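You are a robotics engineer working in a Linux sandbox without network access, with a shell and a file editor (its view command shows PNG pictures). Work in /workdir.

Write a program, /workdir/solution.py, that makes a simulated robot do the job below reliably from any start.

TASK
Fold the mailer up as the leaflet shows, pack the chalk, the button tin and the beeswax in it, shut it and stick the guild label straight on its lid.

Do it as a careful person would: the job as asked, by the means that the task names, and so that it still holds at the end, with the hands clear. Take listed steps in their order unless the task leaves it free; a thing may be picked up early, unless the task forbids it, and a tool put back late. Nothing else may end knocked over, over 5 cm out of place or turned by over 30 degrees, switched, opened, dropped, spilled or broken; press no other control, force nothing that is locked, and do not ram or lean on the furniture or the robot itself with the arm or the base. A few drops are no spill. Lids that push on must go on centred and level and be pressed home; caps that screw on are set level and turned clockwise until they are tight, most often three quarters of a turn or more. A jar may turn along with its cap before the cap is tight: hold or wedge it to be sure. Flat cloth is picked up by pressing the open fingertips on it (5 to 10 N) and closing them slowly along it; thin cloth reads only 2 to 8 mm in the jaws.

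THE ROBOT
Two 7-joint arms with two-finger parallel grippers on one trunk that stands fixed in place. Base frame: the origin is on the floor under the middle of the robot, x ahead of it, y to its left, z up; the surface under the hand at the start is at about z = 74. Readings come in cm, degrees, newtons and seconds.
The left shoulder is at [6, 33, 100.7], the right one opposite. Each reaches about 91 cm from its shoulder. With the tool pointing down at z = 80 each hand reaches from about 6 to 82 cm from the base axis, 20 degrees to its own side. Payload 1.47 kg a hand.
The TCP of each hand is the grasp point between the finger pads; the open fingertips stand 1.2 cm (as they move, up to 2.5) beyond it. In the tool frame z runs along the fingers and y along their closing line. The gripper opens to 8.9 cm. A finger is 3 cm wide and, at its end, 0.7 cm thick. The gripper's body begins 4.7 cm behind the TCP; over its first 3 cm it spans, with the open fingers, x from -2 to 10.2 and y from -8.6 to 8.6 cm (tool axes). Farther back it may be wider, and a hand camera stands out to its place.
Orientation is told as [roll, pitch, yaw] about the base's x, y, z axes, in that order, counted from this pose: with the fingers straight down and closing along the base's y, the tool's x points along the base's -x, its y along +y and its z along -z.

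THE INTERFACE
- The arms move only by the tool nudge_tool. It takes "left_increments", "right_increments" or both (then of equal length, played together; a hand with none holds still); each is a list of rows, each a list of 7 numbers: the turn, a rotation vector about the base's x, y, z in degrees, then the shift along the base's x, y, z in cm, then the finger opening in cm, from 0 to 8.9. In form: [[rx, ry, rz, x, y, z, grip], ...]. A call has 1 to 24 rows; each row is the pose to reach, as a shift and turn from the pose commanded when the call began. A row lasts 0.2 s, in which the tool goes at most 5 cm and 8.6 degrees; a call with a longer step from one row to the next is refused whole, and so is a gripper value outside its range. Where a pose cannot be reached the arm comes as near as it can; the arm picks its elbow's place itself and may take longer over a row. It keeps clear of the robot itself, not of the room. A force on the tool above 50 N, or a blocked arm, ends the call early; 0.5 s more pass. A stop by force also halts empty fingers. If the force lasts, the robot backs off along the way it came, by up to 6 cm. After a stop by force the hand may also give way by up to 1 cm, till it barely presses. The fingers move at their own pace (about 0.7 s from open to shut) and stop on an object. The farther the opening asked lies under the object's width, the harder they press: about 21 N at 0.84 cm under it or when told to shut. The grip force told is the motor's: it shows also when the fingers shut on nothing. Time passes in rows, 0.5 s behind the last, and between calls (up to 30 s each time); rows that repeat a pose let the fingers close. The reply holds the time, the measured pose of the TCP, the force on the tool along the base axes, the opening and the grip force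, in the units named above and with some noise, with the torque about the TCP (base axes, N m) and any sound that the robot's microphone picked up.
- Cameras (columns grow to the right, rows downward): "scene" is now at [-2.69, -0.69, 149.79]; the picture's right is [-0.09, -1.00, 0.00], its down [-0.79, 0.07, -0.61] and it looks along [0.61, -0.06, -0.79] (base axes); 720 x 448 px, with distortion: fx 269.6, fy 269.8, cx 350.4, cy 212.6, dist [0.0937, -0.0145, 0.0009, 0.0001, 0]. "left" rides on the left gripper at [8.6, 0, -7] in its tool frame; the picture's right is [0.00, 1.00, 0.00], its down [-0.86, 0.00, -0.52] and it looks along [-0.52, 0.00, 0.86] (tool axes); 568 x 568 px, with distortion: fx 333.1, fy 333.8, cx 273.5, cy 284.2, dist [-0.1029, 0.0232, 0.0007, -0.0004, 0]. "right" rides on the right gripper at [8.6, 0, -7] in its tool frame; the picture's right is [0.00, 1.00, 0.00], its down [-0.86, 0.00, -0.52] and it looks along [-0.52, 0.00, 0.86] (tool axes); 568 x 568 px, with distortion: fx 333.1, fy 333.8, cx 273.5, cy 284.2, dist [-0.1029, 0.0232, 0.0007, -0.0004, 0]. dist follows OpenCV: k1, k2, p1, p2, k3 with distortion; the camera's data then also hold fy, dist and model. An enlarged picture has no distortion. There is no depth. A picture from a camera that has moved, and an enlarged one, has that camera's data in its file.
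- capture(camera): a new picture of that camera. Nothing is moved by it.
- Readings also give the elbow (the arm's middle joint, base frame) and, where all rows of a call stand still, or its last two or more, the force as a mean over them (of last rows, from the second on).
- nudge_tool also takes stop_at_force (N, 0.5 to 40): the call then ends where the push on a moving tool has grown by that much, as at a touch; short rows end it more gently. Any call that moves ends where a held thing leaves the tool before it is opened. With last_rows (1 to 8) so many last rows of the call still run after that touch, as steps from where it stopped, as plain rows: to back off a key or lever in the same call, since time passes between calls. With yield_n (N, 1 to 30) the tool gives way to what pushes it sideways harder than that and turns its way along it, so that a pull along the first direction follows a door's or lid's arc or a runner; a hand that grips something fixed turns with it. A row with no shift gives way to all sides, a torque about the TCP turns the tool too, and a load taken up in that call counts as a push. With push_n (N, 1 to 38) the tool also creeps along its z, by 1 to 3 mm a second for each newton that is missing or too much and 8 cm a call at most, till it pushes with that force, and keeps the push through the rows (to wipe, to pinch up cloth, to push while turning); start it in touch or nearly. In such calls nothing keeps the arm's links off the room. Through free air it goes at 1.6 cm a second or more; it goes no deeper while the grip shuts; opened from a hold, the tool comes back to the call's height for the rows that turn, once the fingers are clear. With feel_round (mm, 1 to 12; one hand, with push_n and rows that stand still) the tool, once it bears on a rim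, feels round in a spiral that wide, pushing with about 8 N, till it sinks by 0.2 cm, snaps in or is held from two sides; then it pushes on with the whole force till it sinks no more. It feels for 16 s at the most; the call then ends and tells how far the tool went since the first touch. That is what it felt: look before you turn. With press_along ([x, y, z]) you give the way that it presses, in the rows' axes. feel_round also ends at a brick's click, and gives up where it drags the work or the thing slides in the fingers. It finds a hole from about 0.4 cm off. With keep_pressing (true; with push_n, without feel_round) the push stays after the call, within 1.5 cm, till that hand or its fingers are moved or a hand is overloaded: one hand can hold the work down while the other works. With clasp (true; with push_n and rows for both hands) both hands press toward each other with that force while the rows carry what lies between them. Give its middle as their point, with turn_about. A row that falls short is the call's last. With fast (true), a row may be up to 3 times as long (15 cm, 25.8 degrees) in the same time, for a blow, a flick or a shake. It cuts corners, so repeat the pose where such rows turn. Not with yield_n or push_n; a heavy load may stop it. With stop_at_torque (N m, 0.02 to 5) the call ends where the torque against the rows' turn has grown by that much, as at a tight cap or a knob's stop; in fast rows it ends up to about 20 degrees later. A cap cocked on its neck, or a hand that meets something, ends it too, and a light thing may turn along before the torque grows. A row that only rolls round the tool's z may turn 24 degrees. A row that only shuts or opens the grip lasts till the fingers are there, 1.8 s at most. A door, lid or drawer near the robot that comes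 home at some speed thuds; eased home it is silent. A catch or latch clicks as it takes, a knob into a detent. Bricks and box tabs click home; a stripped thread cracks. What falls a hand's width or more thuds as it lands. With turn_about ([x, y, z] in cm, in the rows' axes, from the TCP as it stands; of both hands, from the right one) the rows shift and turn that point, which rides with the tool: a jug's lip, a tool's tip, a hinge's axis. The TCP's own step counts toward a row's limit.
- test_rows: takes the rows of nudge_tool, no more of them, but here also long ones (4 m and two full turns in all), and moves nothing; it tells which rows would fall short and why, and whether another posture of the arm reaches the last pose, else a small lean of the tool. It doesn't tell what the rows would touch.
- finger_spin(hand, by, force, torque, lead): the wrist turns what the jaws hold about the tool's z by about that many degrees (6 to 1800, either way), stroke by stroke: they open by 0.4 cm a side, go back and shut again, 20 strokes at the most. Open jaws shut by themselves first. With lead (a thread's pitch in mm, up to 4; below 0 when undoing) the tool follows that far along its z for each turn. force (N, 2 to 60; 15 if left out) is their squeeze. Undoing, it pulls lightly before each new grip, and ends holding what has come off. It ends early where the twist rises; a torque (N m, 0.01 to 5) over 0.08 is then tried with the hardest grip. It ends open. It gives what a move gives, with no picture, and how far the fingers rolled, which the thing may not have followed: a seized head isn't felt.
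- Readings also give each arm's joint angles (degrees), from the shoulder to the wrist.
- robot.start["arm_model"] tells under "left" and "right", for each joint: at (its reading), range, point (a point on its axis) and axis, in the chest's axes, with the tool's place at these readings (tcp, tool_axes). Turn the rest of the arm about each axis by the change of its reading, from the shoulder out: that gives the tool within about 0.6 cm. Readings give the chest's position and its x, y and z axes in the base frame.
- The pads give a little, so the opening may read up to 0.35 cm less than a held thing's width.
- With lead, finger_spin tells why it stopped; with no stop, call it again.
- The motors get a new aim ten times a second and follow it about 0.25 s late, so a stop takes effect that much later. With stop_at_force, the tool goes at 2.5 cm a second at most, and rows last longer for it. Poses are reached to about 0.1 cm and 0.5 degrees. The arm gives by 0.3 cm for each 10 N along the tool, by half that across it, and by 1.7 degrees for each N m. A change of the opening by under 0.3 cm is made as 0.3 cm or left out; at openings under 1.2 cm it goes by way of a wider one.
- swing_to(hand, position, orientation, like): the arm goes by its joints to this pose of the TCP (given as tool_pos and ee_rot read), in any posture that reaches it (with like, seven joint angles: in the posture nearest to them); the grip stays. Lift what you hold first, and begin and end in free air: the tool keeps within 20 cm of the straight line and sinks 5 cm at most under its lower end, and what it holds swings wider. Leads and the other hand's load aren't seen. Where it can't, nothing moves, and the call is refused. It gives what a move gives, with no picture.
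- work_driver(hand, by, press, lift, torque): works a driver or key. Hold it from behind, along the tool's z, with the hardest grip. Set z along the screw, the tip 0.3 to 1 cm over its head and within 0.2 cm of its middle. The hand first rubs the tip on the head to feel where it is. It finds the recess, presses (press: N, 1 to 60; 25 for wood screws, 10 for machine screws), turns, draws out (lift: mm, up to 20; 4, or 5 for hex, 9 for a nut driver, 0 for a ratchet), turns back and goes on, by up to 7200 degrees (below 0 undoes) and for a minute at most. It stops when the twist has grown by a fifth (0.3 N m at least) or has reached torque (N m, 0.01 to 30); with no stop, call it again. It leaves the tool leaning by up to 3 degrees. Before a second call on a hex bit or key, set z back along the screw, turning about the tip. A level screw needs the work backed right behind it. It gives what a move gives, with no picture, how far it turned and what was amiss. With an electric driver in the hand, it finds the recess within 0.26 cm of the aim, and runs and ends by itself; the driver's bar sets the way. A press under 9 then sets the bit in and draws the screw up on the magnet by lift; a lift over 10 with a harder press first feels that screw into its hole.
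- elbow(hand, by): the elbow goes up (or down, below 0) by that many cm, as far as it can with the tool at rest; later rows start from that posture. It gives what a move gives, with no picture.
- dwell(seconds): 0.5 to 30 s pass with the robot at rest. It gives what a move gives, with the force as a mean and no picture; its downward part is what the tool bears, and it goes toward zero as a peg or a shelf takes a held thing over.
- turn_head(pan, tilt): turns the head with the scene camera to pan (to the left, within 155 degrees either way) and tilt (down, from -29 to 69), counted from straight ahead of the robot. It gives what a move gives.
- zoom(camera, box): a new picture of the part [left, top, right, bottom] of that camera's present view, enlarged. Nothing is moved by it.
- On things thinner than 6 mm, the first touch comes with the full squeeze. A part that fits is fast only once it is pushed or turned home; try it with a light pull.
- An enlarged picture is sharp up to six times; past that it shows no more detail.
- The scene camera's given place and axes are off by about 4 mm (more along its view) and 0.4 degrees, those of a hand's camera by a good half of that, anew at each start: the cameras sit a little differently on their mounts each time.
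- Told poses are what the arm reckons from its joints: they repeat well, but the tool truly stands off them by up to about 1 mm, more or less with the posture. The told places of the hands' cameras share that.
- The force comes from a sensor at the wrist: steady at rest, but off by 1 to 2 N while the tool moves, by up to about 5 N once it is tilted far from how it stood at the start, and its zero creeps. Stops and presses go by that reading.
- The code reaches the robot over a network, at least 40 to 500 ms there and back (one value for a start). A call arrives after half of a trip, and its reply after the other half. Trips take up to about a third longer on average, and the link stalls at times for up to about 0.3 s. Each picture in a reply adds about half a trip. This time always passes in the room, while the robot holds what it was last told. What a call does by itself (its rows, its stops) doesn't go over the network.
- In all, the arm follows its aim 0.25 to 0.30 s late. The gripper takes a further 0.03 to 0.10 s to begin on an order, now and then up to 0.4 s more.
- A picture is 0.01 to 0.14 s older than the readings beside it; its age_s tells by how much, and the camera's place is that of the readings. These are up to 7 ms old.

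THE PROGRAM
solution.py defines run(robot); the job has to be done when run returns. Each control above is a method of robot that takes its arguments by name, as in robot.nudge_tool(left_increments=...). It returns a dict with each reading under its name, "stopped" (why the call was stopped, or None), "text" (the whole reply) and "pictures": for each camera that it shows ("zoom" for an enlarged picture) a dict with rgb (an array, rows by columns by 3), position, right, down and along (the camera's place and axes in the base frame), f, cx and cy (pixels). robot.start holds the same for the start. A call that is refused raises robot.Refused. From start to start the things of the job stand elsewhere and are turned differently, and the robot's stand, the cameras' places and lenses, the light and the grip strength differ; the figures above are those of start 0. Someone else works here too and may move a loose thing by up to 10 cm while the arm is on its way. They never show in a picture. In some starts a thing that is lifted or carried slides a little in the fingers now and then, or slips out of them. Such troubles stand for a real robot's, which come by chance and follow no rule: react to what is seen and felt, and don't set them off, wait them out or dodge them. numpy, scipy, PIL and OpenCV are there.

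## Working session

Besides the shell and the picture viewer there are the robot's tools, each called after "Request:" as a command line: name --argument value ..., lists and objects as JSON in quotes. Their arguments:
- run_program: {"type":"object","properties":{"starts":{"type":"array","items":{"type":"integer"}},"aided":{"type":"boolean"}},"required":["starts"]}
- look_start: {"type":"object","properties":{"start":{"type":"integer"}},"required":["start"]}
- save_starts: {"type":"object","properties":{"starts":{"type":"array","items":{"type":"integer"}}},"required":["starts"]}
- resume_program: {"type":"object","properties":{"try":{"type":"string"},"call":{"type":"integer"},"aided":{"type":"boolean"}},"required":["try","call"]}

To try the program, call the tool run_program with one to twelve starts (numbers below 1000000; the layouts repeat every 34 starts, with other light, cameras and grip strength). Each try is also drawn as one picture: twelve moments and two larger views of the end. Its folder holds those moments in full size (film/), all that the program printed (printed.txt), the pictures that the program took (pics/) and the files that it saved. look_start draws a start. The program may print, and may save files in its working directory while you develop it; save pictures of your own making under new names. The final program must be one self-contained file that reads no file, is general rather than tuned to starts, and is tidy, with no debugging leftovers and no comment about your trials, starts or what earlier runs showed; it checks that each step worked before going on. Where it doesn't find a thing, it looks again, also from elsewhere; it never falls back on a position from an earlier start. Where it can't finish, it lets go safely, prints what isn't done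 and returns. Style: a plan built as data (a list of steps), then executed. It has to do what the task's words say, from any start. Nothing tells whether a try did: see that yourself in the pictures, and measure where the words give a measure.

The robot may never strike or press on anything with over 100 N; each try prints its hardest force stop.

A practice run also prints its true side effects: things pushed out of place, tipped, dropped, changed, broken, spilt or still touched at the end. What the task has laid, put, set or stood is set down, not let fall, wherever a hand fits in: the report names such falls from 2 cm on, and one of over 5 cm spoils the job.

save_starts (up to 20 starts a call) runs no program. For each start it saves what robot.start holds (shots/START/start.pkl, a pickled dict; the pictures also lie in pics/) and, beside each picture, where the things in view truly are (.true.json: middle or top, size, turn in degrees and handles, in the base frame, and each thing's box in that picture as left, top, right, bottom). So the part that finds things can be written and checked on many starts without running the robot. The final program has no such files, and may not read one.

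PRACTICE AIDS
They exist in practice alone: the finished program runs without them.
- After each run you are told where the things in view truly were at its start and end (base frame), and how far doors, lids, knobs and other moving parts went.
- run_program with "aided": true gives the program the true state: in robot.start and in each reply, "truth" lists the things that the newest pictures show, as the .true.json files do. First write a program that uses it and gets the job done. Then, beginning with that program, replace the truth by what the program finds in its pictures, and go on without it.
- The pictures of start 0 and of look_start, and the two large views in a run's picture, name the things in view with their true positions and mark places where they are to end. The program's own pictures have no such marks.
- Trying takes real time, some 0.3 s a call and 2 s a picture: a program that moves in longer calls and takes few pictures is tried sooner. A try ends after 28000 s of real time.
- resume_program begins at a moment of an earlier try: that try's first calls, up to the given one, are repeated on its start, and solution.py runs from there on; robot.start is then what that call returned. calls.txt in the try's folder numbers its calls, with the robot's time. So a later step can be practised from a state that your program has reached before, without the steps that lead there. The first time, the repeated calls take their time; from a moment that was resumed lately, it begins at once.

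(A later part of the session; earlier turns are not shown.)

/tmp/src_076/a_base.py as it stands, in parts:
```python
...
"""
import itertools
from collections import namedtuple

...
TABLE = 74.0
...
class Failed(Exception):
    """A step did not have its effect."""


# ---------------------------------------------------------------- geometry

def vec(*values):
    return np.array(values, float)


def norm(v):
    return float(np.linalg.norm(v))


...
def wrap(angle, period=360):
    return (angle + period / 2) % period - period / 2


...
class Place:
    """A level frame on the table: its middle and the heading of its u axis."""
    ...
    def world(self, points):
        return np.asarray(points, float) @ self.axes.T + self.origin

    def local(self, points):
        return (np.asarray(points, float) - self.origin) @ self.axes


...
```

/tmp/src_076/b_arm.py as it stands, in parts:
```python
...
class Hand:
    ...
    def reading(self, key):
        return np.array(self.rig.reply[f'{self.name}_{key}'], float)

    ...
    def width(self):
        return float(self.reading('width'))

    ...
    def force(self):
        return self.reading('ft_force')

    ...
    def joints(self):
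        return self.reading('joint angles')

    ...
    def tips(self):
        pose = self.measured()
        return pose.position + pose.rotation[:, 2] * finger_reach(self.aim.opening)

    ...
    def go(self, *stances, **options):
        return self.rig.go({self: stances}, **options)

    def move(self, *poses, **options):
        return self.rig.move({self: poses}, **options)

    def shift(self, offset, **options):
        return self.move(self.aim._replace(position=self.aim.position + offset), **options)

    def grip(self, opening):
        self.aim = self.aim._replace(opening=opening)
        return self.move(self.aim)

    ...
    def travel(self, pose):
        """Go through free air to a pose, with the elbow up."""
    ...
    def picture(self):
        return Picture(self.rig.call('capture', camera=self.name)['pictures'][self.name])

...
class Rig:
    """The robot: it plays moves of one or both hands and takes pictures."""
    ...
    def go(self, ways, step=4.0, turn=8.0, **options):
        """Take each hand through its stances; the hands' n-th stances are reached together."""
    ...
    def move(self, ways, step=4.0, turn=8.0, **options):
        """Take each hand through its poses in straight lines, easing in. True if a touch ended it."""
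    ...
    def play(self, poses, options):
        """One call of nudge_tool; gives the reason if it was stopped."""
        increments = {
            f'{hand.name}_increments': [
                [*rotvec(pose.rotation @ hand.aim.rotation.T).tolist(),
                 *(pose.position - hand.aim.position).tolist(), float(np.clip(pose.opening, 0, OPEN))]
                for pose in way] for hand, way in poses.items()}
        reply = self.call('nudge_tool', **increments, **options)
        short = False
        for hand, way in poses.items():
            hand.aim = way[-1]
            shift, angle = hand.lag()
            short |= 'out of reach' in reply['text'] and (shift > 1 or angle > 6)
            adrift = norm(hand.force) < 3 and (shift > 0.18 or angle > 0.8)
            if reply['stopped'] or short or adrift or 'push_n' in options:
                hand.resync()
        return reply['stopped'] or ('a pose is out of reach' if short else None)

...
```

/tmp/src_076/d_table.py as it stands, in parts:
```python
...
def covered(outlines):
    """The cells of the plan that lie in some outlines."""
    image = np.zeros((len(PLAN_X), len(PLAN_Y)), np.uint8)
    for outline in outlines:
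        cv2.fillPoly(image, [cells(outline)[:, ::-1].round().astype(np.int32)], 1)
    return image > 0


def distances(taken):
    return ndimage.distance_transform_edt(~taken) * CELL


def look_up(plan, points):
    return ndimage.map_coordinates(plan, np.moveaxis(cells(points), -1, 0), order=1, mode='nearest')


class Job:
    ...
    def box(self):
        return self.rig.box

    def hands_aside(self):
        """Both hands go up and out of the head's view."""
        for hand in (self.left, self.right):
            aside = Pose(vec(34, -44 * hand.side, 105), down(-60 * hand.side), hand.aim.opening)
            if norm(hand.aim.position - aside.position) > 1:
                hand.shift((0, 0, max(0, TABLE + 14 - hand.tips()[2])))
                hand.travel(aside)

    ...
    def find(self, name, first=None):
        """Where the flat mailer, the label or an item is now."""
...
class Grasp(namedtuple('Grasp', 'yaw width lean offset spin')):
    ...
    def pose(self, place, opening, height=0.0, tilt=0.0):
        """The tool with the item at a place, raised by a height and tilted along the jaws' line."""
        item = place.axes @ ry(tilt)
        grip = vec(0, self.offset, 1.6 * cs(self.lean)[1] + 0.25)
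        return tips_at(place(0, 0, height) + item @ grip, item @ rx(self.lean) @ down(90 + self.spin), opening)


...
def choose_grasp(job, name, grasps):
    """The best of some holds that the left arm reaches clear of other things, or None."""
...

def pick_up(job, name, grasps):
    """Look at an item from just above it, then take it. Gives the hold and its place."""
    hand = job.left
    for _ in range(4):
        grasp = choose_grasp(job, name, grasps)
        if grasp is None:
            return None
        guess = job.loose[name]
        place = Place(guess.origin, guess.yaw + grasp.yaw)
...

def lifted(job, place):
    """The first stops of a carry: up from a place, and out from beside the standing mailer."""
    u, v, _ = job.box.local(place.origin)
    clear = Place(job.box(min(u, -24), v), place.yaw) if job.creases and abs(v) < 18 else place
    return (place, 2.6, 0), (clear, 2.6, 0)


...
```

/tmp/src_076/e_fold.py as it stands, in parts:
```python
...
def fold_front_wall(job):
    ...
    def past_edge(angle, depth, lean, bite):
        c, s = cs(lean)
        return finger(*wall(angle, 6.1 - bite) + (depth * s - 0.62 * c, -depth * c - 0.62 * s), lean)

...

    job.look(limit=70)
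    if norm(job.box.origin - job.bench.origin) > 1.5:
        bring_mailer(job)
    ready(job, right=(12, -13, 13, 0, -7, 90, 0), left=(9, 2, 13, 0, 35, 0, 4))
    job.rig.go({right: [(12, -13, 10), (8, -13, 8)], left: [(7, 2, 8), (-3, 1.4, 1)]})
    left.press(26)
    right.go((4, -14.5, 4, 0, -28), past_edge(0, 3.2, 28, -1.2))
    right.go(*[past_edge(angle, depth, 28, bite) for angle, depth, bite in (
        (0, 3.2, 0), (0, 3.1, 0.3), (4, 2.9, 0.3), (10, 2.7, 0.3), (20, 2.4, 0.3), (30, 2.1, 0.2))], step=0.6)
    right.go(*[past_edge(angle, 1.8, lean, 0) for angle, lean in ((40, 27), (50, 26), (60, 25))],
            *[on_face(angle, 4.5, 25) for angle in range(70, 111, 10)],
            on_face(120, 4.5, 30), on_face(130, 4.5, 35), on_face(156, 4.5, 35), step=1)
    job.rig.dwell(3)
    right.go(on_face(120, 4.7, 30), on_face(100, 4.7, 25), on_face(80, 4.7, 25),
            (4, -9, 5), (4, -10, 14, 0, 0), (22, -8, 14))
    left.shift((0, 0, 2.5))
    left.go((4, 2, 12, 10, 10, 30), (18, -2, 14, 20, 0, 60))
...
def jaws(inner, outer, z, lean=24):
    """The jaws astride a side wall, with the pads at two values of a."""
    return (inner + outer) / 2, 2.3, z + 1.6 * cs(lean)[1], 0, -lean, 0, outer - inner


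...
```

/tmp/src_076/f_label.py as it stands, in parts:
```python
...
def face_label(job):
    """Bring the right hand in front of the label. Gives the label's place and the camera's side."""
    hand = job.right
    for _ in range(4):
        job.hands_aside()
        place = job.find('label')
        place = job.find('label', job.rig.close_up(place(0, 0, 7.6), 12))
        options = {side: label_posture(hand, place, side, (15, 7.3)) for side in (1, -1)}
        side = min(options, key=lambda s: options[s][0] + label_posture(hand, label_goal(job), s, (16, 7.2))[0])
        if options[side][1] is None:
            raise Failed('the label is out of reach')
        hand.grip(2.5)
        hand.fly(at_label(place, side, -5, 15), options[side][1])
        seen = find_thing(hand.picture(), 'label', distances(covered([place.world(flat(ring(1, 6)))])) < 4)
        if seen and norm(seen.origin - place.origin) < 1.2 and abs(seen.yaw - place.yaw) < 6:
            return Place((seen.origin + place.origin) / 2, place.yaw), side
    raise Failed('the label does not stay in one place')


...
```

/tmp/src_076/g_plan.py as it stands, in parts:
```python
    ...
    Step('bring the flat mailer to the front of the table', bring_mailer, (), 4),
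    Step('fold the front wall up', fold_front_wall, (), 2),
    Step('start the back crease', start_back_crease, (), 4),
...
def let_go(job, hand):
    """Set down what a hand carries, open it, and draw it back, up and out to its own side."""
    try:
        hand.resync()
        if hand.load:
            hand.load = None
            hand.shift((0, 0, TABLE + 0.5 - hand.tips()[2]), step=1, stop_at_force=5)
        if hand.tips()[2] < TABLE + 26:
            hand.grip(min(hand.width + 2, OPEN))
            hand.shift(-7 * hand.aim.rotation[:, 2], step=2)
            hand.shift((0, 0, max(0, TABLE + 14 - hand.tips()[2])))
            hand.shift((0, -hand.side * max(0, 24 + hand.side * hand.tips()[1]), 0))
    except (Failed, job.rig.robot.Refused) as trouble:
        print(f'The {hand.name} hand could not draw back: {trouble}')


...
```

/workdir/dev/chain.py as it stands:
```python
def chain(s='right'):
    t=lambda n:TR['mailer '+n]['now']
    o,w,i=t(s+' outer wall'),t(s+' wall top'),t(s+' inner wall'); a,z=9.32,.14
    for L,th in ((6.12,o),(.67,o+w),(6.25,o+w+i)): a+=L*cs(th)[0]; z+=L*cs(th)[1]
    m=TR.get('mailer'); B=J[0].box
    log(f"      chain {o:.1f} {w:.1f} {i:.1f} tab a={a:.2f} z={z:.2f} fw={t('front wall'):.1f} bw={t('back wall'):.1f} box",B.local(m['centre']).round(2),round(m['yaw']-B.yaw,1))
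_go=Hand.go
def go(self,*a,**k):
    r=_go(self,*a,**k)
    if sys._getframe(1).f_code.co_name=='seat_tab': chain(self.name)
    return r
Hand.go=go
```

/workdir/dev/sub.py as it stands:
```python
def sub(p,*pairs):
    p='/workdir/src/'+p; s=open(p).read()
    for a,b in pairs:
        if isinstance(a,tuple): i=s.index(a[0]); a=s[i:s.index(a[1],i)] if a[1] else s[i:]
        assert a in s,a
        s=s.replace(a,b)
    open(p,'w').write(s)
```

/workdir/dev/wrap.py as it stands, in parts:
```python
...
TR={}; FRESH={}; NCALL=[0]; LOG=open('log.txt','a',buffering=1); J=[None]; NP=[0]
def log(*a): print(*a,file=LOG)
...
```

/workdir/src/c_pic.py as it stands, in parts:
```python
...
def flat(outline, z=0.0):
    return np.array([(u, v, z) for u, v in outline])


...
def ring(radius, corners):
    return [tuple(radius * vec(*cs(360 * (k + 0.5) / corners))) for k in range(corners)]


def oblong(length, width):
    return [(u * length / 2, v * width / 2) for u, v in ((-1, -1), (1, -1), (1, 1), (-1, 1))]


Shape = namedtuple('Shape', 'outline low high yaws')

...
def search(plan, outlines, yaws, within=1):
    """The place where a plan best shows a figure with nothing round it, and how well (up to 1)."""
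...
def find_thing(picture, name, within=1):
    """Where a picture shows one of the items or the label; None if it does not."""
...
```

```bash
cd /workdir; python3 - <<'E'
import sys; sys.path.insert(0,'dev')
from sub import sub
sub('d_table.py',(("def pick_up(job, name, grasps):","def lifted("),'''def agreeing(name, seen, expected):
    """The place where an item was seen, if that is about where it was expected; else None."""
    if seen and norm(seen.origin - expected.origin) < 1.5:
        turn = wrap(seen.yaw - expected.yaw, SHAPES[name].symmetry)
        return Place(seen.origin, expected.yaw + turn) if abs(turn) < 20 else None
    return None


def close_on(hand, grasp, place):
    """Come down on an item and shut the jaws. True if they hold something of its width."""
    hand.move(grasp.pose(place, grasp.wide, 2.8))
    if hand.move(grasp.pose(place, grasp.wide), step=0.5, stop_at_force=10):
        return False
    hand.grip(grasp.tight)
    return abs(hand.width - grasp.width) < 0.6 and hand.reading('grasp_force') > 5


def pick_up(job, name, grasps):
    """Look at an item from just above it, then take it. Gives the hold and its place, or None.

    Where the hand does not find the item as expected, the head looks again and has the last word.
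    """
    hand, confirmed = job.left, None
    for _ in range(4):
        grasp = choose_grasp(job, name, grasps)
        if grasp is None:
            return None
        expected = job.loose[name]
        place = Place(expected.origin, expected.yaw + grasp.yaw)
        hand.travel(grasp.pose(place, grasp.wide, 12))
        hand.move(grasp.pose(place, grasp.wide, 6))
        seen = agreeing(name, find_thing(hand.picture(), name, around(expected, 5)), expected) or confirmed
        if seen:
            place = Place(seen.origin, seen.yaw + grasp.yaw)
            if close_on(hand, grasp, place):
                hand.load = name
                return grasp, place
            hand.grip(grasp.wide)
        hand.move(grasp.pose(place, grasp.wide, 12))
        job.hands_aside()
        job.loose[name] = job.find(name)
        confirmed = agreeing(name, job.loose[name], expected)
    raise Failed(f'the {name} could not be taken')


'''),
("def look_up(plan, points):",'''def around(place, radius):
    """The cells of the plan near a place."""
    return covered([place.world(flat(ring(radius, 12)))])


def look_up(plan, points):'''))
sub('f_label.py',("distances(covered([place.world(flat(ring(1, 6)))])) < 4","around(place, 5)"))
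sub('c_pic.py',(("Shape = namedtuple(","ITEMS = "),'''class Shape(namedtuple('Shape', 'outline low high symmetry')):
    """A flat thing between two heights, which looks the same again after a turn by its symmetry."""

    @property
    def yaws(self):
        return np.arange(0, self.symmetry, 15)


SHAPES = {
    'chalk': Shape(oblong(5.8, 3.8), 0, 1.7, 180),
    'button tin': Shape(ring(2.3, 24), 0, 1.7, 1),
    'beeswax': Shape(ring(2.42, 6), 0, 1.7, 60),
}
'''))
E
grep -n "SHAPES\|yaws" src/*.py | grep -v "d_table.py:3[0-9][0-9]"
```

```text
src/c_pic.py:77:    def yaws(self):
src/c_pic.py:81:SHAPES = {
src/c_pic.py:189:def search(plan, outlines, yaws, within=1):
src/c_pic.py:193:    for yaw in yaws:
src/c_pic.py:209:    shape = SHAPES['beeswax']
src/c_pic.py:210:    quality, place = search(picture.plan(picture.yellowness(), shape.high), [shape.outline], shape.yaws, within)
src/c_pic.py:227:    shape, own = SHAPES[name], picture.mask(name)
src/c_pic.py:229:    quality, place = search(plan, [shape.outline], shape.yaws, within)
src/c_pic.py:238:                            (*place.origin[:2], place.yaw), (0.4, 0.4, 6 if len(shape.yaws) > 1 else 0))
src/d_table.py:215:        turn = wrap(seen.yaw - expected.yaw, SHAPES[name].symmetry)
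src/f_label.py:90:    sheet = flat(SHAPES['label'].outline) - (0, LABEL_GRIP, 0)
```

```bash
cd /workdir; python3 - <<'E'
import sys; sys.path.insert(0,'dev')
from sub import sub
sub('c_pic.py',(("class Shape(namedtuple(","ITEMS = "),'''# A flat thing between two heights, the yaws at which it is sought, and the turn that leaves it alike.
Shape = namedtuple('Shape', 'outline low high yaws symmetry')

SHAPES = {
    'chalk': Shape(oblong(5.8, 3.8), 0, 1.7, range(0, 180, 15), 180),
    'button tin': Shape(ring(2.3, 24), 0, 1.7, [0], 1),
    'beeswax': Shape(ring(2.42, 6), 0, 1.7, range(0, 60, 15), 60),
    'label': Shape(oblong(8.5, 6), 7.57, 7.6, range(-160, -19, 5), 360),
}
'''))
E
dev/dry 2 1 12 | head; grep -h "see chalk\|see button" runs/07[56]*/log.txt | awk '{print}' | python3 -c "
import sys,re,numpy as np
E={}
for l in sys.stdin:
    m=re.search(r'see (\w+).*err \[\s*(\S+)\s+(\S+?)\s*\] (\S+)',l)
    if m: E.setdefault(m[1],[]).append((np.hypot(float(m[2]),float(m[3])),abs(float(m[4]))))
for k,e in E.items(): e=np.array(e); print(k,len(e),np.sort(e[:,0])[::-1][:12].round(1),np.sort(e[:,1])[::-1][:12])
"; ls runs/076_start126/ runs/076_start126/film | head -50
```

```text
2 bench [46.  2.] t 447 calls 250
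  park beeswax [65. 22.] > [65. 30.]
  slide (-1, 1) 53,2,-90 > 51,2,-90 > 49,2,-90 edge4.9 room4.4
  slide (1, 1) 49,2,-90 > 46,2,-90 > 46,2,-90 edge14.0 room8.3
   fold_front_wall:46 hh(1.2, 'pad', 'pad')
   fold_front_wall:50 hh(1.5, 'link', 'cam')
   bend_ear:161 rJOINT(7, 4)
button 150 [0.8 0.8 0.8 0.7 0.7 0.7 0.7 0.7 0.7 0.7 0.7 0.6] [0. 0. 0. 0. 0. 0. 0. 0. 0. 0. 0. 0.]
chalk 155 [3.4 3.3 1.7 1.6 1.5 1.4 1.4 1.4 1.4 1.4 1.3 1.3] [90.  89.9 89.5 88.8 87.5 85.4 81.2 80.5 10.   7.8  7.8  7. ]
runs/076_start126/:
calls.txt
film
film.png
log.txt
p011_calibrate.pkl
p012_calibrate.pkl
p017_overview.pkl
p021_pick_up.pkl
p032_overview.pkl
p038_fit.pkl
p047_overview.pkl
p051_fit.pkl
p061_overview.pkl
p065_fit.pkl
p070_fit.pkl
p071_fit.pkl
p072_fit.pkl
p086_fit.pkl
pics
printed.txt
solution.py
state0.pkl
state1.pkl
state2.pkl

runs/076_start126/film:
00_0s.png
01_13s.png
02_30s.png
03_44s.png
04_63s.png
05_76s.png
06_94s.png
07_107s.png
08_130s.png
09_151s.png
10_179s.png
11_200s.png
```

View /workdir/runs/076_start126/film.png

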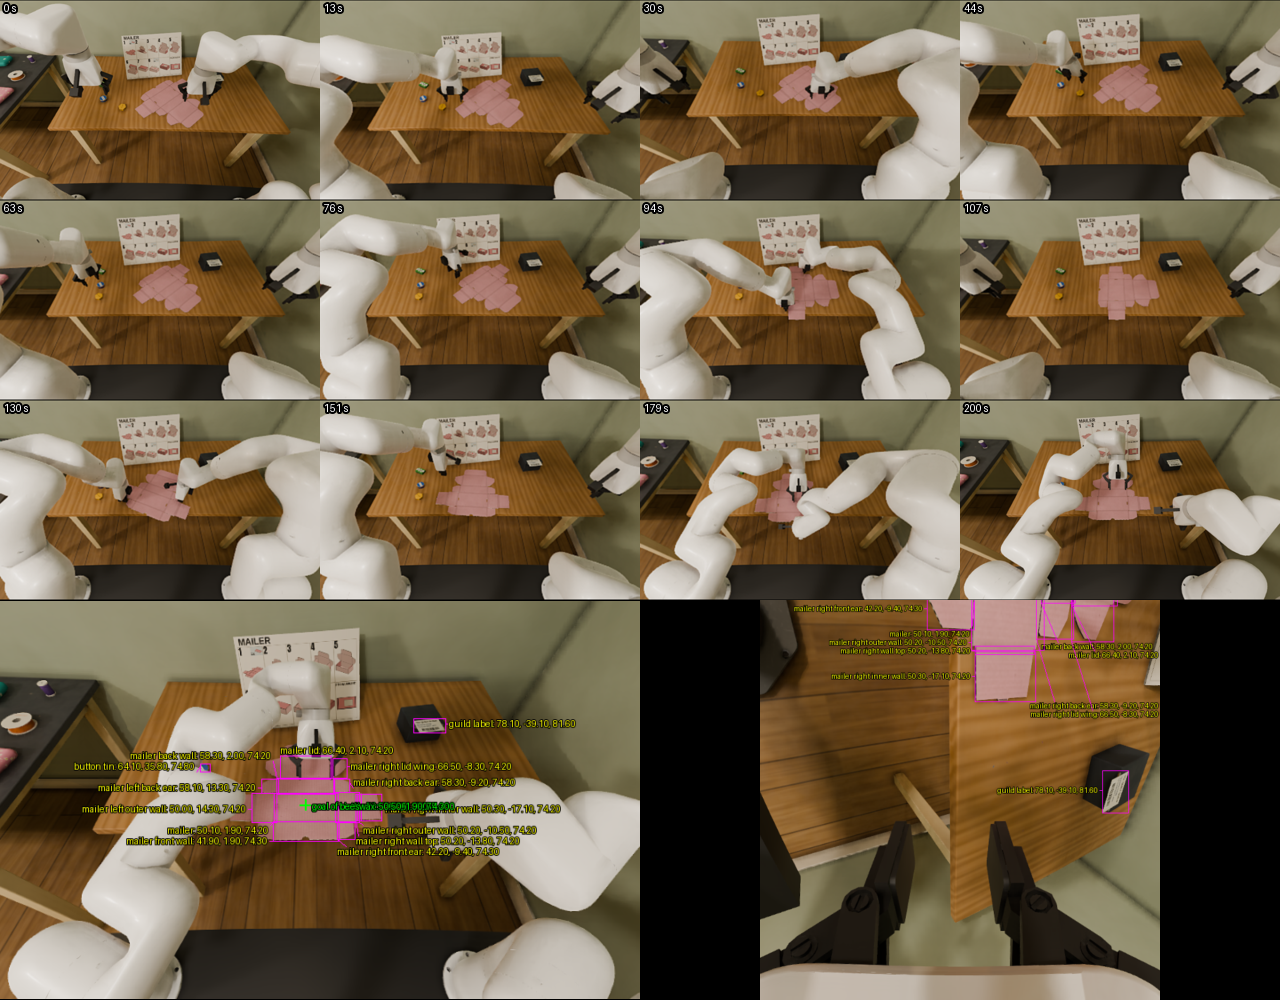

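```bash
cd /workdir; sed -n 74,82p runs/076_start126/calls.txt | cut -c1-260; grep -B3 -A3 "see chalk: err .* [-]*\(8[0-9]\|90\)\.[0-9]$" runs/07[56]*/log.txt | grep -A1 "see chalk: err .* [-]*\(8[0-9]\|90\)\.[0-9]$" | cut -c1-110 | head -24; cat > /tmp/slow.py <<'E'
_play=Rig.play
def play(self,poses,options):
    f=sys._getframe(1); names=[]
    while f: names.append(f.f_code.co_name); f=f.f_back
    r=_play(self,poses,options)
    log('     L',self.left.joints.round(0),(self.left.force@self.box.axes).round(1),self.box.local(self.left.tips()).round(2),'R',self.right.joints.round(0),(self.right.force@self.box.axes).round(1),TR['mailer']['centre'])
    return r
Rig.play=play
E
dev/mk 'STOP=3' 'RESUME="/workdir/runs/076_start126/state2.pkl"' /tmp/slow.py
```

```text
74 170.3 s nudge_tool
75 172.2 s swing_to
76 174.4 s nudge_tool
77 176.5 s nudge_tool
78 178.5 s nudge_tool
79 180.0 s nudge_tool
80 181.2 s nudge_tool
81 182.7 s nudge_tool
82 183.9 s nudge_tool
runs/075_start105/log.txt:  see chalk: err [-1.08 -0.75] 85.4
runs/075_start105/log.txt-316 t513 nu pick_up:28  l(12.81,-0.86,12.89) F(-0,0,-0) w6.19 bw=90 fw=90 lbe=89 lfe
--
runs/075_start105/log.txt:  see chalk: err [-1.58 -0.7 ] 80.5
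runs/075_start105/log.txt-324 t526 nu pick_up:28  l(12.69,-0.73,12.88) F(0,1,-0) w6.19 bw=90 fw=90 lbe=89 lfe=
--
runs/075_start105/log.txt:  see chalk: err [-1.1  -0.65] 81.2
runs/075_start105/log.txt-347 t553 nu pick_up:28  l(12.84,-0.97,12.82) F(-0,1,-0) w6.19 bw=90 fw=90 lbe=89 lfe
--
runs/075_start105/log.txt:  see chalk: err [-1.1 -0.8] 89.5
runs/075_start105/log.txt-370 t580 nu pick_up:28  l(12.82,-0.89,12.91) F(0,1,-0) w6.19 bw=90 fw=90 lbe=89 lfe=
--
runs/075_start109/log.txt:  see chalk: err [0.95 1.02] 88.8
runs/075_start109/log.txt-== 12 fold the tuck flap call 267
--
runs/075_start114/log.txt:  see chalk: err [0.9 1. ] 89.9
runs/075_start114/log.txt-== 12 fold the tuck flap call 316
--
runs/075_start117/log.txt:  see chalk: err [1.15 0.95] 87.5
runs/075_start117/log.txt-== 12 fold the tuck flap call 299
--
runs/076_start114/log.txt:  see chalk: err [0.85 1.07] -90.0
runs/076_start114/log.txt-== 12 fold the tuck flap call 328
built
```

Request:
resume_program --try "runs/076_start126" --call 71 --aided true

```text
start 126: the program ran to its end; ended at 199 s after 15 calls; force stops 0; side effects: none; picture: runs/077_start126/film.png
truly, at the start (base frame, cm): mailer middle [67.9, -4.9, 74.1], turned 132.0 degrees; chalk middle [77.3, 38.8, 74.8], turned 65.0 degrees; mailer inside top [67.6, -5.2, 74.3], turned 132.0 degrees; button tin middle [64.1, 35.8, 74.8], turned -145.0 degrees; beeswax middle [57.4, 22.3, 74.8], turned 171.0 degrees; guild label middle [78.1, -39.1, 81.6], turned -82.0 degrees; mailer tuck flap middle [50.2, -21.0, 74.1], turned to -0.0 degrees (shut 90.0, open 0.0); mailer right lid wing middle [48.8, -8.1, 74.1], turned to 0.0 degrees (shut 90.0, open 0.0); mailer lid middle [55.9, -15.8, 74.1], turned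 to -0.0 degrees (shut 90.0, open 0.0); mailer right back ear middle [54.4, -2.0, 74.1], turned to 0.0 degrees (shut 90.0, open 0.0); mailer back wall middle [61.8, -10.4, 74.1], turned to -0.0 degrees (shut 90.0, open 0.0); mailer left lid wing middle [62.9, -23.5, 74.1], turned to 0.0 degrees (shut 90.0, open 0.0); mailer left back ear middle [69.5, -18.7, 74.1], turned to 0.0 degrees (shut 90.0, open 0.0); mailer right outer wall middle [59.6, 4.3, 74.1], turned to -0.0 degrees (shut 90.0, open 0.0); mailer right wall top middle [57.3, 6.8, 74.1], turned to -0.0 degrees (shut 90.0, open 0.0); mailer right inner wall middle [55.1, 9.2, 74.1], turned to -0.0 degrees (shut 90.0, open 0.0)
truly, at the end (base frame, cm): mailer middle [49.0, 1.9, 74.2], turned -90.0 degrees; chalk middle [77.3, 38.8, 74.8], turned 65.0 degrees; mailer inside top [49.4, 1.9, 74.3], turned -90.0 degrees; button tin middle [64.1, 35.8, 74.8], turned -145.0 degrees; beeswax middle [54.9, 34.8, 74.8], turned -132.0 degrees; mailer left front ear middle [43.1, 13.1, 77.0], turned to -11.0 degrees (shut 90.0, open 0.0); mailer left inner wall middle [49.0, 21.0, 74.2], turned to 0.0 degrees (shut 90.0, open 0.0); mailer left wall top middle [49.0, 17.7, 74.2], turned to 0.1 degrees (shut 90.0, open 0.0); mailer right front ear middle [43.1, -9.3, 77.0], turned to -11.0 degrees (shut 90.0, open 0.0); mailer left outer wall middle [49.0, 14.3, 74.2], turned to 0.0 degrees (shut 90.0, open 0.0); mailer right inner wall middle [49.0, -17.2, 74.2], turned to 0.0 degrees (shut 90.0, open 0.0); mailer right wall top middle [49.0, -13.9, 74.2], turned to 0.0 degrees (shut 90.0, open 0.0); mailer right outer wall middle [49.0, -10.5, 74.2], turned to 0.0 degrees (shut 90.0, open 0.0); mailer left back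 ear middle [57.1, 13.1, 74.2], turned to 0.0 degrees (shut 90.0, open 0.0); mailer front wall middle [43.5, 1.9, 77.2], turned to 83.4 degrees (shut 90.0, open 0.0); mailer right back ear middle [57.1, -9.4, 74.2], turned to 0.0 degrees (shut 90.0, open 0.0)
truly, parts that move: mailer tuck flap turns from 90 (shut) to 0 (open) degrees: -0 at the start, -0 to -0 on the way, 0 at the end; mailer right lid wing turns from 90 (shut) to 0 (open) degrees: 0 at the start, 0 to 0.1 on the way, 0.1 at the end; mailer lid turns from 90 (shut) to 0 (open) degrees: -0 at the start, -0.1 to -0 on the way, -0 at the end; mailer right back ear turns from 90 (shut) to 0 (open) degrees: 0 at the start, 0 to 0 on the way, 0 at the end; mailer back wall turns from 90 (shut) to 0 (open) degrees: -0 at the start, -0 to 0.7 on the way, 0 at the end; mailer left lid wing turns from 90 (shut) to 0 (open) degrees: 0 at the start, 0 to 0 on the way, 0 at the end; mailer left back ear turns from 90 (shut) to 0 (open) degrees: 0 at the start, 0 to 0 on the way, 0 at the end; mailer right outer wall turns from 90 (shut) to 0 (open) degrees: -0 at the start, -0 to 0.1 on the way, 0 at the end
done; call 86
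```

```bash
cd /workdir; dev/lg 077 | cut -c1-200; grep -h "fold_front_wall:2[456]" runs/076_start126/log.txt | cut -c1-400
```

```text
== 2 fold the front wall up call 71
 see mailer: err [ 0.13 -0.03] -0.1 [49.03 1.97] -90.1 {} misfit 0.6 |
73 t168 sw fold_front_wall:22 l(9.01,2.03,12.95) F(0,1,-1) w0.00
74 t170 fold_front_wall:22 l(9.00,2.05,13.00) w4.00
   L [ 18.  42.  3.  70.  10. 101. -160.] [-0.  0.5 -0.5] [-9.  2.05 13. ] R [ 16. 16.  5. 110. -2. 54. -68.] [ 0.3 0.2 -0.1] [48.9, 2.0, 74.2]
75 t172 sw fold_front_wall:22 r(12.01,-13.07,12.97) F(-1,0,0) w0.00
76 t174 fold_front_wall:23 l(-3.02,1.45,1.16) F(1,0,3) w4.00 r(7.95,-12.99,8.03) w0.00
   L [ 26.  62.  7.  54.  11.  94. -151.] [-1.1 0.4 2.7] [3.02 1.45 1.16] R [ 40. -4.  4. 146. -8. 34. -40.] [-0.2 -0. -0.3] [48.9, 1.9, 74.1]
77 t176 fold_front_wall:24 l(-3.09,1.48,1.08) F(6,-6,26) w4.20
   L [ 26.  63.  7.  53.  10.  94. -151.] [-6. -5.9 25.9] [3.09 1.48 1.08] R [ 40. -4.  4. 146. -8. 34. -40.] [-0.4 -0. -0.2] [48.9, 1.9, 74.1]
78 t178 fold_front_wall:25 r(4.01,-12.10,-3.39) F(-1,0,0) w0.00
   L [ 26.  63.  7.  53.  10.  94. -151.] [-6.2 -6.7 26.5] [3.11 1.49 1.08] R [ 41. 20.  7. 140. -89. 23. 43.] [-0.6 -0.1 -0.2] [48.9, 1.9, 74.1]
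79 t181 fold_front_wall:26 r(4.02,-10.61,0.35) F(1,-3,-4) w0.00 fw=27
   L [ 26.  63.  7.  53.  10.  94. -151.] [-4.8 -4.3 25.8] [3.17 1.59 1.1 ] R [ 38. 14.  8. 141. -78. 22. 30.] [ 0.7 -2.6 -3.7] [49.0, 1.9, 74.2]
80 t186 fold_front_wall:28 r(3.88,-1.89,2.63) F(5,-11,16) w0.00 fw=143 lfe=-16 rfe=-16
   L [ 26.  63.  7.  53.  10.  94. -151.] [-4.4 -2.7 25.7] [3.2 1.63 1.07] R [ 37. 18.  3. 132. -88. 23. 32.] [ 5.4 -11.  16. ] [49.1, 1.8, 74.1]
81 t189 dw fold_front_wall:31 l(-3.21,1.66,1.09) F(4,-2,26) w4.17 r(3.86,-1.72,2.42) F(4,-8,12) w0.00 fw=147 lfe=-28 rfe=-28
82 t193 fold_front_wall:32 r(21.99,-8.08,14.02) w0.00 fw=83 rfe=-11
   L [ 26.  63.  7.  53.  10.  94. -151.] [-4.4 -2.9 26.4] [3.22 1.68 1.08] R [ 18. -14.  2. 143.  1. 51. -70.] [-0.2 -0.3 0. ] [49.1, 1.8, 74.1]
83 t194 fold_front_wall:34 l(-3.00,1.38,2.06) w4.00 >> stopped in row 2 (left hand): the held thing left the tool; the commanded pose is now the measured one
   L [ 26.  62.  8.  55.  10.  94. -151.] [-0.1 0.4 -0.2] [3.  1.38 2.06] R [ 18. -14.  2. 142.  1. 51. -70.] [-0.1 -0.2 0.1] [49.0, 1.9, 74.2]
84 t195 fold_front_wall:34 l(-3.11,1.46,3.64) w4.00
   L [ 26.  61.  8.  54.  10.  96. -150.] [ 0.1 -0.2 0. ] [3.11 1.46 3.64] R [ 18. -14.  2. 143.  1. 51. -70.] [-0.3 -0.2 -0.1] [49.0, 1.9, 74.2]
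85 t199 fold_front_wall:35 l(17.99,-2.00,14.02) w4.00 lfe=-11
   L [ 14.  -5.  -6. 135.  26.  49. -129.] [-0.1 -0.1 -0.4] [-17.99 -2.  14.02] R [ 18. -14.  2. 142.  1. 51. -70.] [-0.4 -0.3 -0.2] [49.0, 1.9, 74.2]
 see mailer: err [ 0.08 -0.05] 0.0 [49.08 1.85] -90.0 {} misfit 0.0 |
77 t176 nu fold_front_wall:24  l(-3.10,1.45,1.07) F(6,-7,26) w4.20 
78 t178 nu fold_front_wall:25  r(3.95,-12.05,-3.40) F(-0,0,-0) w0.00 
79 t180 nu fold_front_wall:26  r(4.03,-10.99,-3.48) F(-0,-0,0) w0.00  >> stopped in row 4 (left hand): the force on the tool passed its limit at 50 N (the readings are from after the stop); the commanded pose is n
```

```bash
cd /workdir; cp src/e_fold.py /tmp/e_fold_076.py; python3 - <<'E'
import sys; sys.path.insert(0,'dev')
from sub import sub
sub('e_fold.py',("    right.go(*[past_edge(angle, depth, 28, bite)","    for bite in np.arange(-0.6, 0.5, 0.1):\n        right.go(past_edge(0, 3.2, 28, bite))\n    right.go(*[past_edge(angle, depth, 28, bite)"),("(0, 3.2, 0), (0, 3.1, 0.3),","(0, 3.1, 0.3),"))
E
dev/mk 'STOP=3' 'RESUME="/workdir/runs/076_start126/state2.pkl"' /tmp/slow.py; cp /tmp/e_fold_076.py src/e_fold.py
```

```text
built
```

Request:
resume_program --try "runs/076_start126" --call 71 --aided true

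```text
start 126: the program ran to its end; ended at 210 s after 26 calls; force stops 0; side effects: none; picture: runs/078_start126/film.png
truly, at the start (base frame, cm): mailer middle [67.9, -4.9, 74.1], turned 132.0 degrees; chalk middle [77.3, 38.8, 74.8], turned 65.0 degrees; mailer inside top [67.6, -5.2, 74.3], turned 132.0 degrees; button tin middle [64.1, 35.8, 74.8], turned -145.0 degrees; beeswax middle [57.4, 22.3, 74.8], turned 171.0 degrees; guild label middle [78.1, -39.1, 81.6], turned -82.0 degrees; mailer tuck flap middle [50.2, -21.0, 74.1], turned to -0.0 degrees (shut 90.0, open 0.0); mailer right lid wing middle [48.8, -8.1, 74.1], turned to 0.0 degrees (shut 90.0, open 0.0); mailer lid middle [55.9, -15.8, 74.1], turned to -0.0 degrees (shut 90.0, open 0.0); mailer right back ear middle [54.4, -2.0, 74.1], turned to 0.0 degrees (shut 90.0, open 0.0); mailer back wall middle [61.8, -10.4, 74.1], turned to -0.0 degrees (shut 90.0, open 0.0); mailer left lid wing middle [62.9, -23.5, 74.1], turned to 0.0 degrees (shut 90.0, open 0.0); mailer left back ear middle [69.5, -18.7, 74.1], turned to 0.0 degrees (shut 90.0, open 0.0); mailer right outer wall middle [59.6, 4.3, 74.1], turned to -0.0 degrees (shut 90.0, open 0.0); mailer right wall top middle [57.3, 6.8, 74.1], turned to -0.0 degrees (shut 90.0, open 0.0); mailer right inner wall middle [55.1, 9.2, 74.1], turned to -0.0 degrees (shut 90.0, open 0.0)
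truly, at the end (base frame, cm): mailer middle [49.0, 1.9, 74.2], turned -90.0 degrees; chalk middle [77.3, 38.8, 74.8], turned 65.0 degrees; mailer inside top [49.4, 1.9, 74.3], turned -90.0 degrees; button tin middle [64.1, 35.8, 74.8], turned -145.0 degrees; beeswax middle [54.9, 34.8, 74.8], turned -132.0 degrees; mailer left front ear middle [43.1, 13.1, 77.0], turned to -11.0 degrees (shut 90.0, open 0.0); mailer left inner wall middle [49.1, 21.0, 74.2], turned to 0.0 degrees (shut 90.0, open 0.0); mailer left wall top middle [49.0, 17.7, 74.2], turned to 0.1 degrees (shut 90.0, open 0.0); mailer right front ear middle [43.1, -9.3, 77.0], turned to -11.0 degrees (shut 90.0, open 0.0); mailer left outer wall middle [49.0, 14.3, 74.2], turned to 0.0 degrees (shut 90.0, open 0.0); mailer right inner wall middle [49.0, -17.2, 74.2], turned to 0.0 degrees (shut 90.0, open 0.0); mailer right wall top middle [49.0, -13.9, 74.2], turned to 0.0 degrees (shut 90.0, open 0.0); mailer left back ear middle [57.1, 13.1, 74.2], turned to 0.0 degrees (shut 90.0, open 0.0); mailer right outer wall middle [49.0, -10.5, 74.2], turned to 0.0 degrees (shut 90.0, open 0.0); mailer front wall middle [43.5, 1.9, 77.2], turned to 83.4 degrees (shut 90.0, open 0.0); mailer right back ear middle [57.1, -9.4, 74.2], turned to 0.0 degrees (shut 90.0, open 0.0)
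truly, parts that move: mailer tuck flap turns from 90 (shut) to 0 (open) degrees: -0 at the start, -0 to -0 on the way, -0 at the end; mailer right lid wing turns from 90 (shut) to 0 (open) degrees: 0 at the start, 0 to 0.1 on the way, 0 at the end; mailer lid turns from 90 (shut) to 0 (open) degrees: -0 at the start, -0.1 to -0 on the way, -0.1 at the end; mailer right back ear turns from 90 (shut) to 0 (open) degrees: 0 at the start, 0 to 0 on the way, 0 at the end; mailer back wall turns from 90 (shut) to 0 (open) degrees: -0 at the start, -0 to 0.6 on the way, 0.1 at the end; mailer left lid wing turns from 90 (shut) to 0 (open) degrees: 0 at the start, 0 to 0 on the way, 0 at the end; mailer left back ear turns from 90 (shut) to 0 (open) degrees: 0 at the start, 0 to 0 on the way, 0 at the end; mailer right outer wall turns from 90 (shut) to 0 (open) degrees: -0 at the start, -0 to 0.1 on the way, 0 at the end
done; call 97
```

```bash
cd /workdir; dev/lg 078 | sed 's/L \[[^]]*\]/L/; s/R \[[^]]*\]/R/' | cut -c1-150 | sed -n '2p;11,42p'
```

```text
 see mailer: err [ 0.13 -0.03] -0.1 [49.03 1.97] -90.1 {} misfit 0.6 |
78 t178 fold_front_wall:25 r(4.02,-12.13,-3.40) w0.00
   L [-6.2 -7. 26.2] [3.15 1.5 1.08] R [-0.5 -0. -0.3] [48.9, 1.9, 74.1]
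79 t179 fold_front_wall:27 r(3.97,-11.47,-3.42) F(-1,0,0) w0.00
   L [-6.3 -6.4 25.9] [3.15 1.5 1.08] R [-0.8 0.4 -0.3] [48.9, 1.9, 74.1]
80 t180 fold_front_wall:27 r(3.95,-11.43,-3.40) F(-1,0,0) w0.00
   L [-6.2 -6.4 26.1] [3.16 1.5 1.08] R [-0.7 0.2 -0.4] [49.0, 1.9, 74.1]
81 t181 fold_front_wall:27 r(3.95,-11.33,-3.38) F(-1,0,0) w0.00
   L [-5.9 -6. 25.8] [3.16 1.51 1.08] R [-0.8 0.1 -0.3] [49.0, 1.9, 74.1]
82 t182 fold_front_wall:27 r(4.05,-11.18,-3.34) F(0,0,-1) w0.00
   L [-5.8 -6.2 26.1] [3.16 1.51 1.08] R [-0.2 0.2 -0.7] [49.0, 1.9, 74.1]
83 t183 fold_front_wall:27 r(4.05,-11.12,-3.44) w0.00
   L [-5.8 -6. 26. ] [3.17 1.52 1.08] R [-0.2 0.3 -0.2] [49.0, 1.9, 74.1]
84 t184 fold_front_wall:27 r(4.00,-10.99,-3.40) w0.00
   L [-5.8 -6.1 26. ] [3.17 1.52 1.08] R [-0.3 0.4 0. ] [49.0, 1.9, 74.1]
85 t185 fold_front_wall:27 r(4.00,-10.92,-3.36) w0.00
   L [-5.7 -5.9 25.7] [3.17 1.52 1.08] R [-0.3 0.3 0.2] [49.0, 1.9, 74.1]
86 t186 fold_front_wall:27 r(3.98,-10.83,-3.46) F(0,-2,0) w0.00
   L [-5.4 -5.9 25.8] [3.18 1.53 1.08] R [ 0. -1.8 0.2] [49.0, 1.9, 74.1]
87 t187 fold_front_wall:27 r(4.00,-10.82,-3.44) F(0,-4,0) w0.00
   L [-5.4 -5.8 25.9] [3.18 1.53 1.09] R [ 0.3 -3.7 0. ] [49.0, 1.9, 74.1]
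88 t188 fold_front_wall:27 r(4.00,-10.81,-3.44) F(0,-4,0) w0.00
   L [-5.5 -5.6 25.7] [3.18 1.53 1.09] R [ 0.3 -3.7 -0.2] [49.0, 1.9, 74.1]
89 t190 fold_front_wall:27 r(4.01,-10.78,-3.44) F(0,-5,0) w0.00
   L [-4.9 -4.6 25.3] [3.19 1.56 1.09] R [ 0.4 -5.1 0.4] [49.0, 1.9, 74.1]
90 t192 fold_front_wall:28 r(4.06,-10.53,0.36) F(0,-2,-4) w0.00 fw=28
   L [-4.1 -4.4 26.4] [3.23 1.64 1.11] R [ 0.1 -2.2 -3.9] [49.1, 1.9, 74.2]
91 t197 fold_front_wall:30 r(3.86,-1.88,2.61) F(6,-12,16) w0.00 fw=143 lfe=-16 rfe=-16
   L [-3.2 -2.3 24.9] [3.25 1.69 1.09] R [ 5.6 -12.  16.1] [49.1, 1.8, 74.1]
92 t200 dw fold_front_wall:33 l(-3.26,1.70,1.08) F(3,-2,25) w4.17 r(3.87,-1.72,2.41) F(4,-7,11) w0.00 fw=147 lfe=-28 rfe=-28
93 t204 fold_front_wall:34 r(22.00,-8.11,14.03) w0.00 fw=83 rfe=-11
   L [-3.5 -2.8 25.4] [3.27 1.71 1.08] R [-0.2 -0.3 -0.1] [49.2, 1.8, 74.1]
94 t206 fold_front_wall:36 l(-2.95,1.39,2.05) w4.00 >> stopped in row 2 (left hand): the held thing left the tool; the commanded pose is now the measu
```

```bash
cd /workdir; python3 - <<'E'
import sys; sys.path.insert(0,'dev')
from sub import sub
sub('a_base.py',('''    """A step did not have its effect."""
''','''    """A step did not have its effect."""


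class OutOfReach(Failed):
    """An arm fell short of a pose."""
'''),("import itertools\n","import contextlib\nimport itertools\n"))
sub('b_arm.py',("        return reply['stopped'] or ('a pose is out of reach' if short else None)","        if short and not reply['stopped']:\n            raise OutOfReach('a pose is out of reach')\n        return reply['stopped']"),
("    def grip(self, opening):",'''    def retreat(self, offset, height=0.0):
        """Shift, and rise to a height over the table at least, as far as the arm reaches."""
        rise = max(0, TABLE + height - self.tips()[2] - offset[2])
        with contextlib.suppress(OutOfReach):
            self.shift(offset + vec(0, 0, rise), step=3)

    def grip(self, opening):'''))
sub('d_table.py',("hand.shift((0, 0, max(0, TABLE + 14 - hand.tips()[2])))","hand.retreat((0, 0, 0), 14)"))
sub('g_plan.py',("""            hand.shift(-7 * hand.aim.rotation[:, 2], step=2)
            hand.shift((0, 0, max(0, TABLE + 14 - hand.tips()[2])))
            hand.shift((0, -hand.side * max(0, 24 + hand.side * hand.tips()[1]), 0))
""","""            hand.retreat(-7 * hand.aim.rotation[:, 2], -10)
            hand.retreat((0, 0, 0), 14)
            hand.retreat((0, -hand.side * max(0, 24 + hand.side * hand.tips()[1]), 0), 14)
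"""),("fold_front_wall, (), 2)","fold_front_wall, (), 3)"))
sub('b_arm.py',("def retreat(self, offset, height=0.0):","def retreat(self, offset, height=-np.inf):"))
sub('g_plan.py',("[:, 2], -10)","[:, 2])"))
E
dev/lg 076_start114 6 6 | head -40 | cut -c1-170
```

```text
== 6 roll the right wall in and lock it call 150
 MOVED mailer [47.8, 3.0, 74.2] -88.0 > [47.9, 4.8, 78.0] -89.0
151 t327 lock_right_wall:4 l(5.79,8.85,21.34) F(0,0,-1) w0.32 r(24.95,-2.98,1.37) F(-1,0,0) w0.00 bw=72 tf=-2
152 t328 lock_right_wall:5 r(21.44,-3.01,1.37) w0.00
 MOVED mailer [47.8, 4.8, 78.0] -89.0 > [47.0, 3.2, 74.2] -88.0
153 t332 lock_right_wall:6 l(5.80,8.09,16.35) F(1,0,1) w0.32 bw=76 tf=2 >> stopped in row 3 (left hand): the force on the tool changed by as much as was asked; the comman
154 t334 lock_right_wall:7 r(27.00,-3.01,1.39) F(-1,0,0) w0.00
 !! TROUBLE the lid has slid in the jaws
155 t335 let_go:8 l(5.76,7.98,16.23) w2.28
156 t337 let_go:9 l(10.34,8.92,21.52) w2.28
157 t338 let_go:10 l(10.32,8.91,21.52) w2.28
158 t340 let_go:11 l(20.64,9.37,21.53) w2.28
 !! TROUBLE the lid has slid in the jaws
159 t341 let_go:8 r(26.93,-3.00,1.35) F(-1,0,0) w2.00
160 t343 let_go:9 r(31.96,-2.97,6.28) F(-1,0,0) w2.00
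161 t345 let_go:10 r(31.91,-3.06,13.95) F(-1,0,0) w2.00
162 t346 let_go:11 r(31.92,-3.02,13.98) F(-1,0,0) w2.00
 see mailer: err [ 0.03 -0.15] 0.3 [46.93 3.05] -87.7 {'back': 81} misfit 0.0 |
164 t349 sw hold_lid:4 l(12.67,9.44,26.42) w2.28
165 t351 hold_lid:4 l(13.03,9.53,26.98) w6.99
166 t353 sw hold_lid:4 r(22.14,-0.05,13.98) F(-1,0,0) w2.00
167 t356 hold_lid:4 r(22.01,-0.04,13.99) F(-1,0,0) w0.00
168 t358 hold_lid:5 l(5.73,7.59,15.13) w6.99
169 t359 hold_lid:6 l(6.17,7.66,15.57) w0.28 bw=80
170 t361 hold_lid:7 l(5.78,8.57,14.93) F(0,0,2) w0.28 bw=76
 see mailer: err [ 0.08 -0.15] 1.2 [46.88 2.95] -86.8 {'back': 80} misfit 0.0 |
 MOVED mailer [46.8, 3.1, 74.2] -88.0 > [47.1, 3.1, 80.2] -87.0
172 t364 lock_right_wall:4 l(5.77,8.85,21.42) F(0,0,-1) w0.32 r(25.02,-2.96,1.39) F(-1,0,0) w0.00 bw=72
173 t365 lock_right_wall:5 r(21.52,-2.95,1.38) w0.00
 MOVED mailer [47.1, 3.0, 80.2] -87.0 > [46.7, 3.0, 74.4] -87.0
174 t368 lock_right_wall:6 l(5.81,7.77,15.30) w0.28 bw=79 riw=4 row=10 rwt=5
175 t370 lock_right_wall:9 l(5.79,5.21,15.32) F(0,0,1) w0.32 bw=88
176 t375 raise_outer_wall:8 r(10.95,2.27,11.38) F(0,0,1) w0.00 rbe=89 rfe=88 row=84
 see mailer: err [ 0.08 -0.2 ] 0.3 [46.68 2.9 ] -86.7 {'back': 92} misfit 4.7 |
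178 t379 roll_inner_wall:7 r(10.26,2.37,11.26) F(-1,-1,3) w5.63 rfe=90 riw=12 row=90 rwt=18
179 t382 roll_inner_wall:8 r(7.32,2.28,6.34) F(0,0,3) w5.63 riw=46 rwt=58
180 t385 roll_inner_wall:9 r(7.92,2.13,1.69) F(-2,0,1) w3.20 riw=85 rwt=74
181 t387 roll_inner_wall:11 r(9.03,2.26,1.52) w0.97 riw=111 rwt=69
182 t388 lock_right_wall:12 l(5.77,5.17,15.33) F(0,0,1) w0.28
183 t390 lock_right_wall:13 l(5.68,5.17,15.17) w4.97
```

```bash
cd /workdir; dev/dry 2 1 19 | cut -c1-120 | head -20; dev/mk dev/chain.py; rm -rf /tmp/src_079; cp -r src /tmp/src_079
```

```text
2 bench [46.  2.] t 670 calls 376
  park beeswax [65. 22.] > [65. 30.]
  slide (-1, 1) 53,2,-90 > 51,2,-90 > 49,2,-90 edge4.9 room4.4
  slide (1, 1) 49,2,-90 > 46,2,-90 > 46,2,-90 edge14.0 room8.3
   fold_front_wall:46 hh(1.2, 'pad', 'pad')
   fold_front_wall:50 hh(1.5, 'link', 'cam')
   bend_ear:161 rJOINT(7, 4)
   hold_rim:361 lcard(0.9, 'back', '')
   stick_label:121 hh(1.6, 'back', 'pad')
   stick_label:122 hh(1.5, 'back', 'pad')
   stick_label:123 hh(1.6, 'back', 'pad')
built
```

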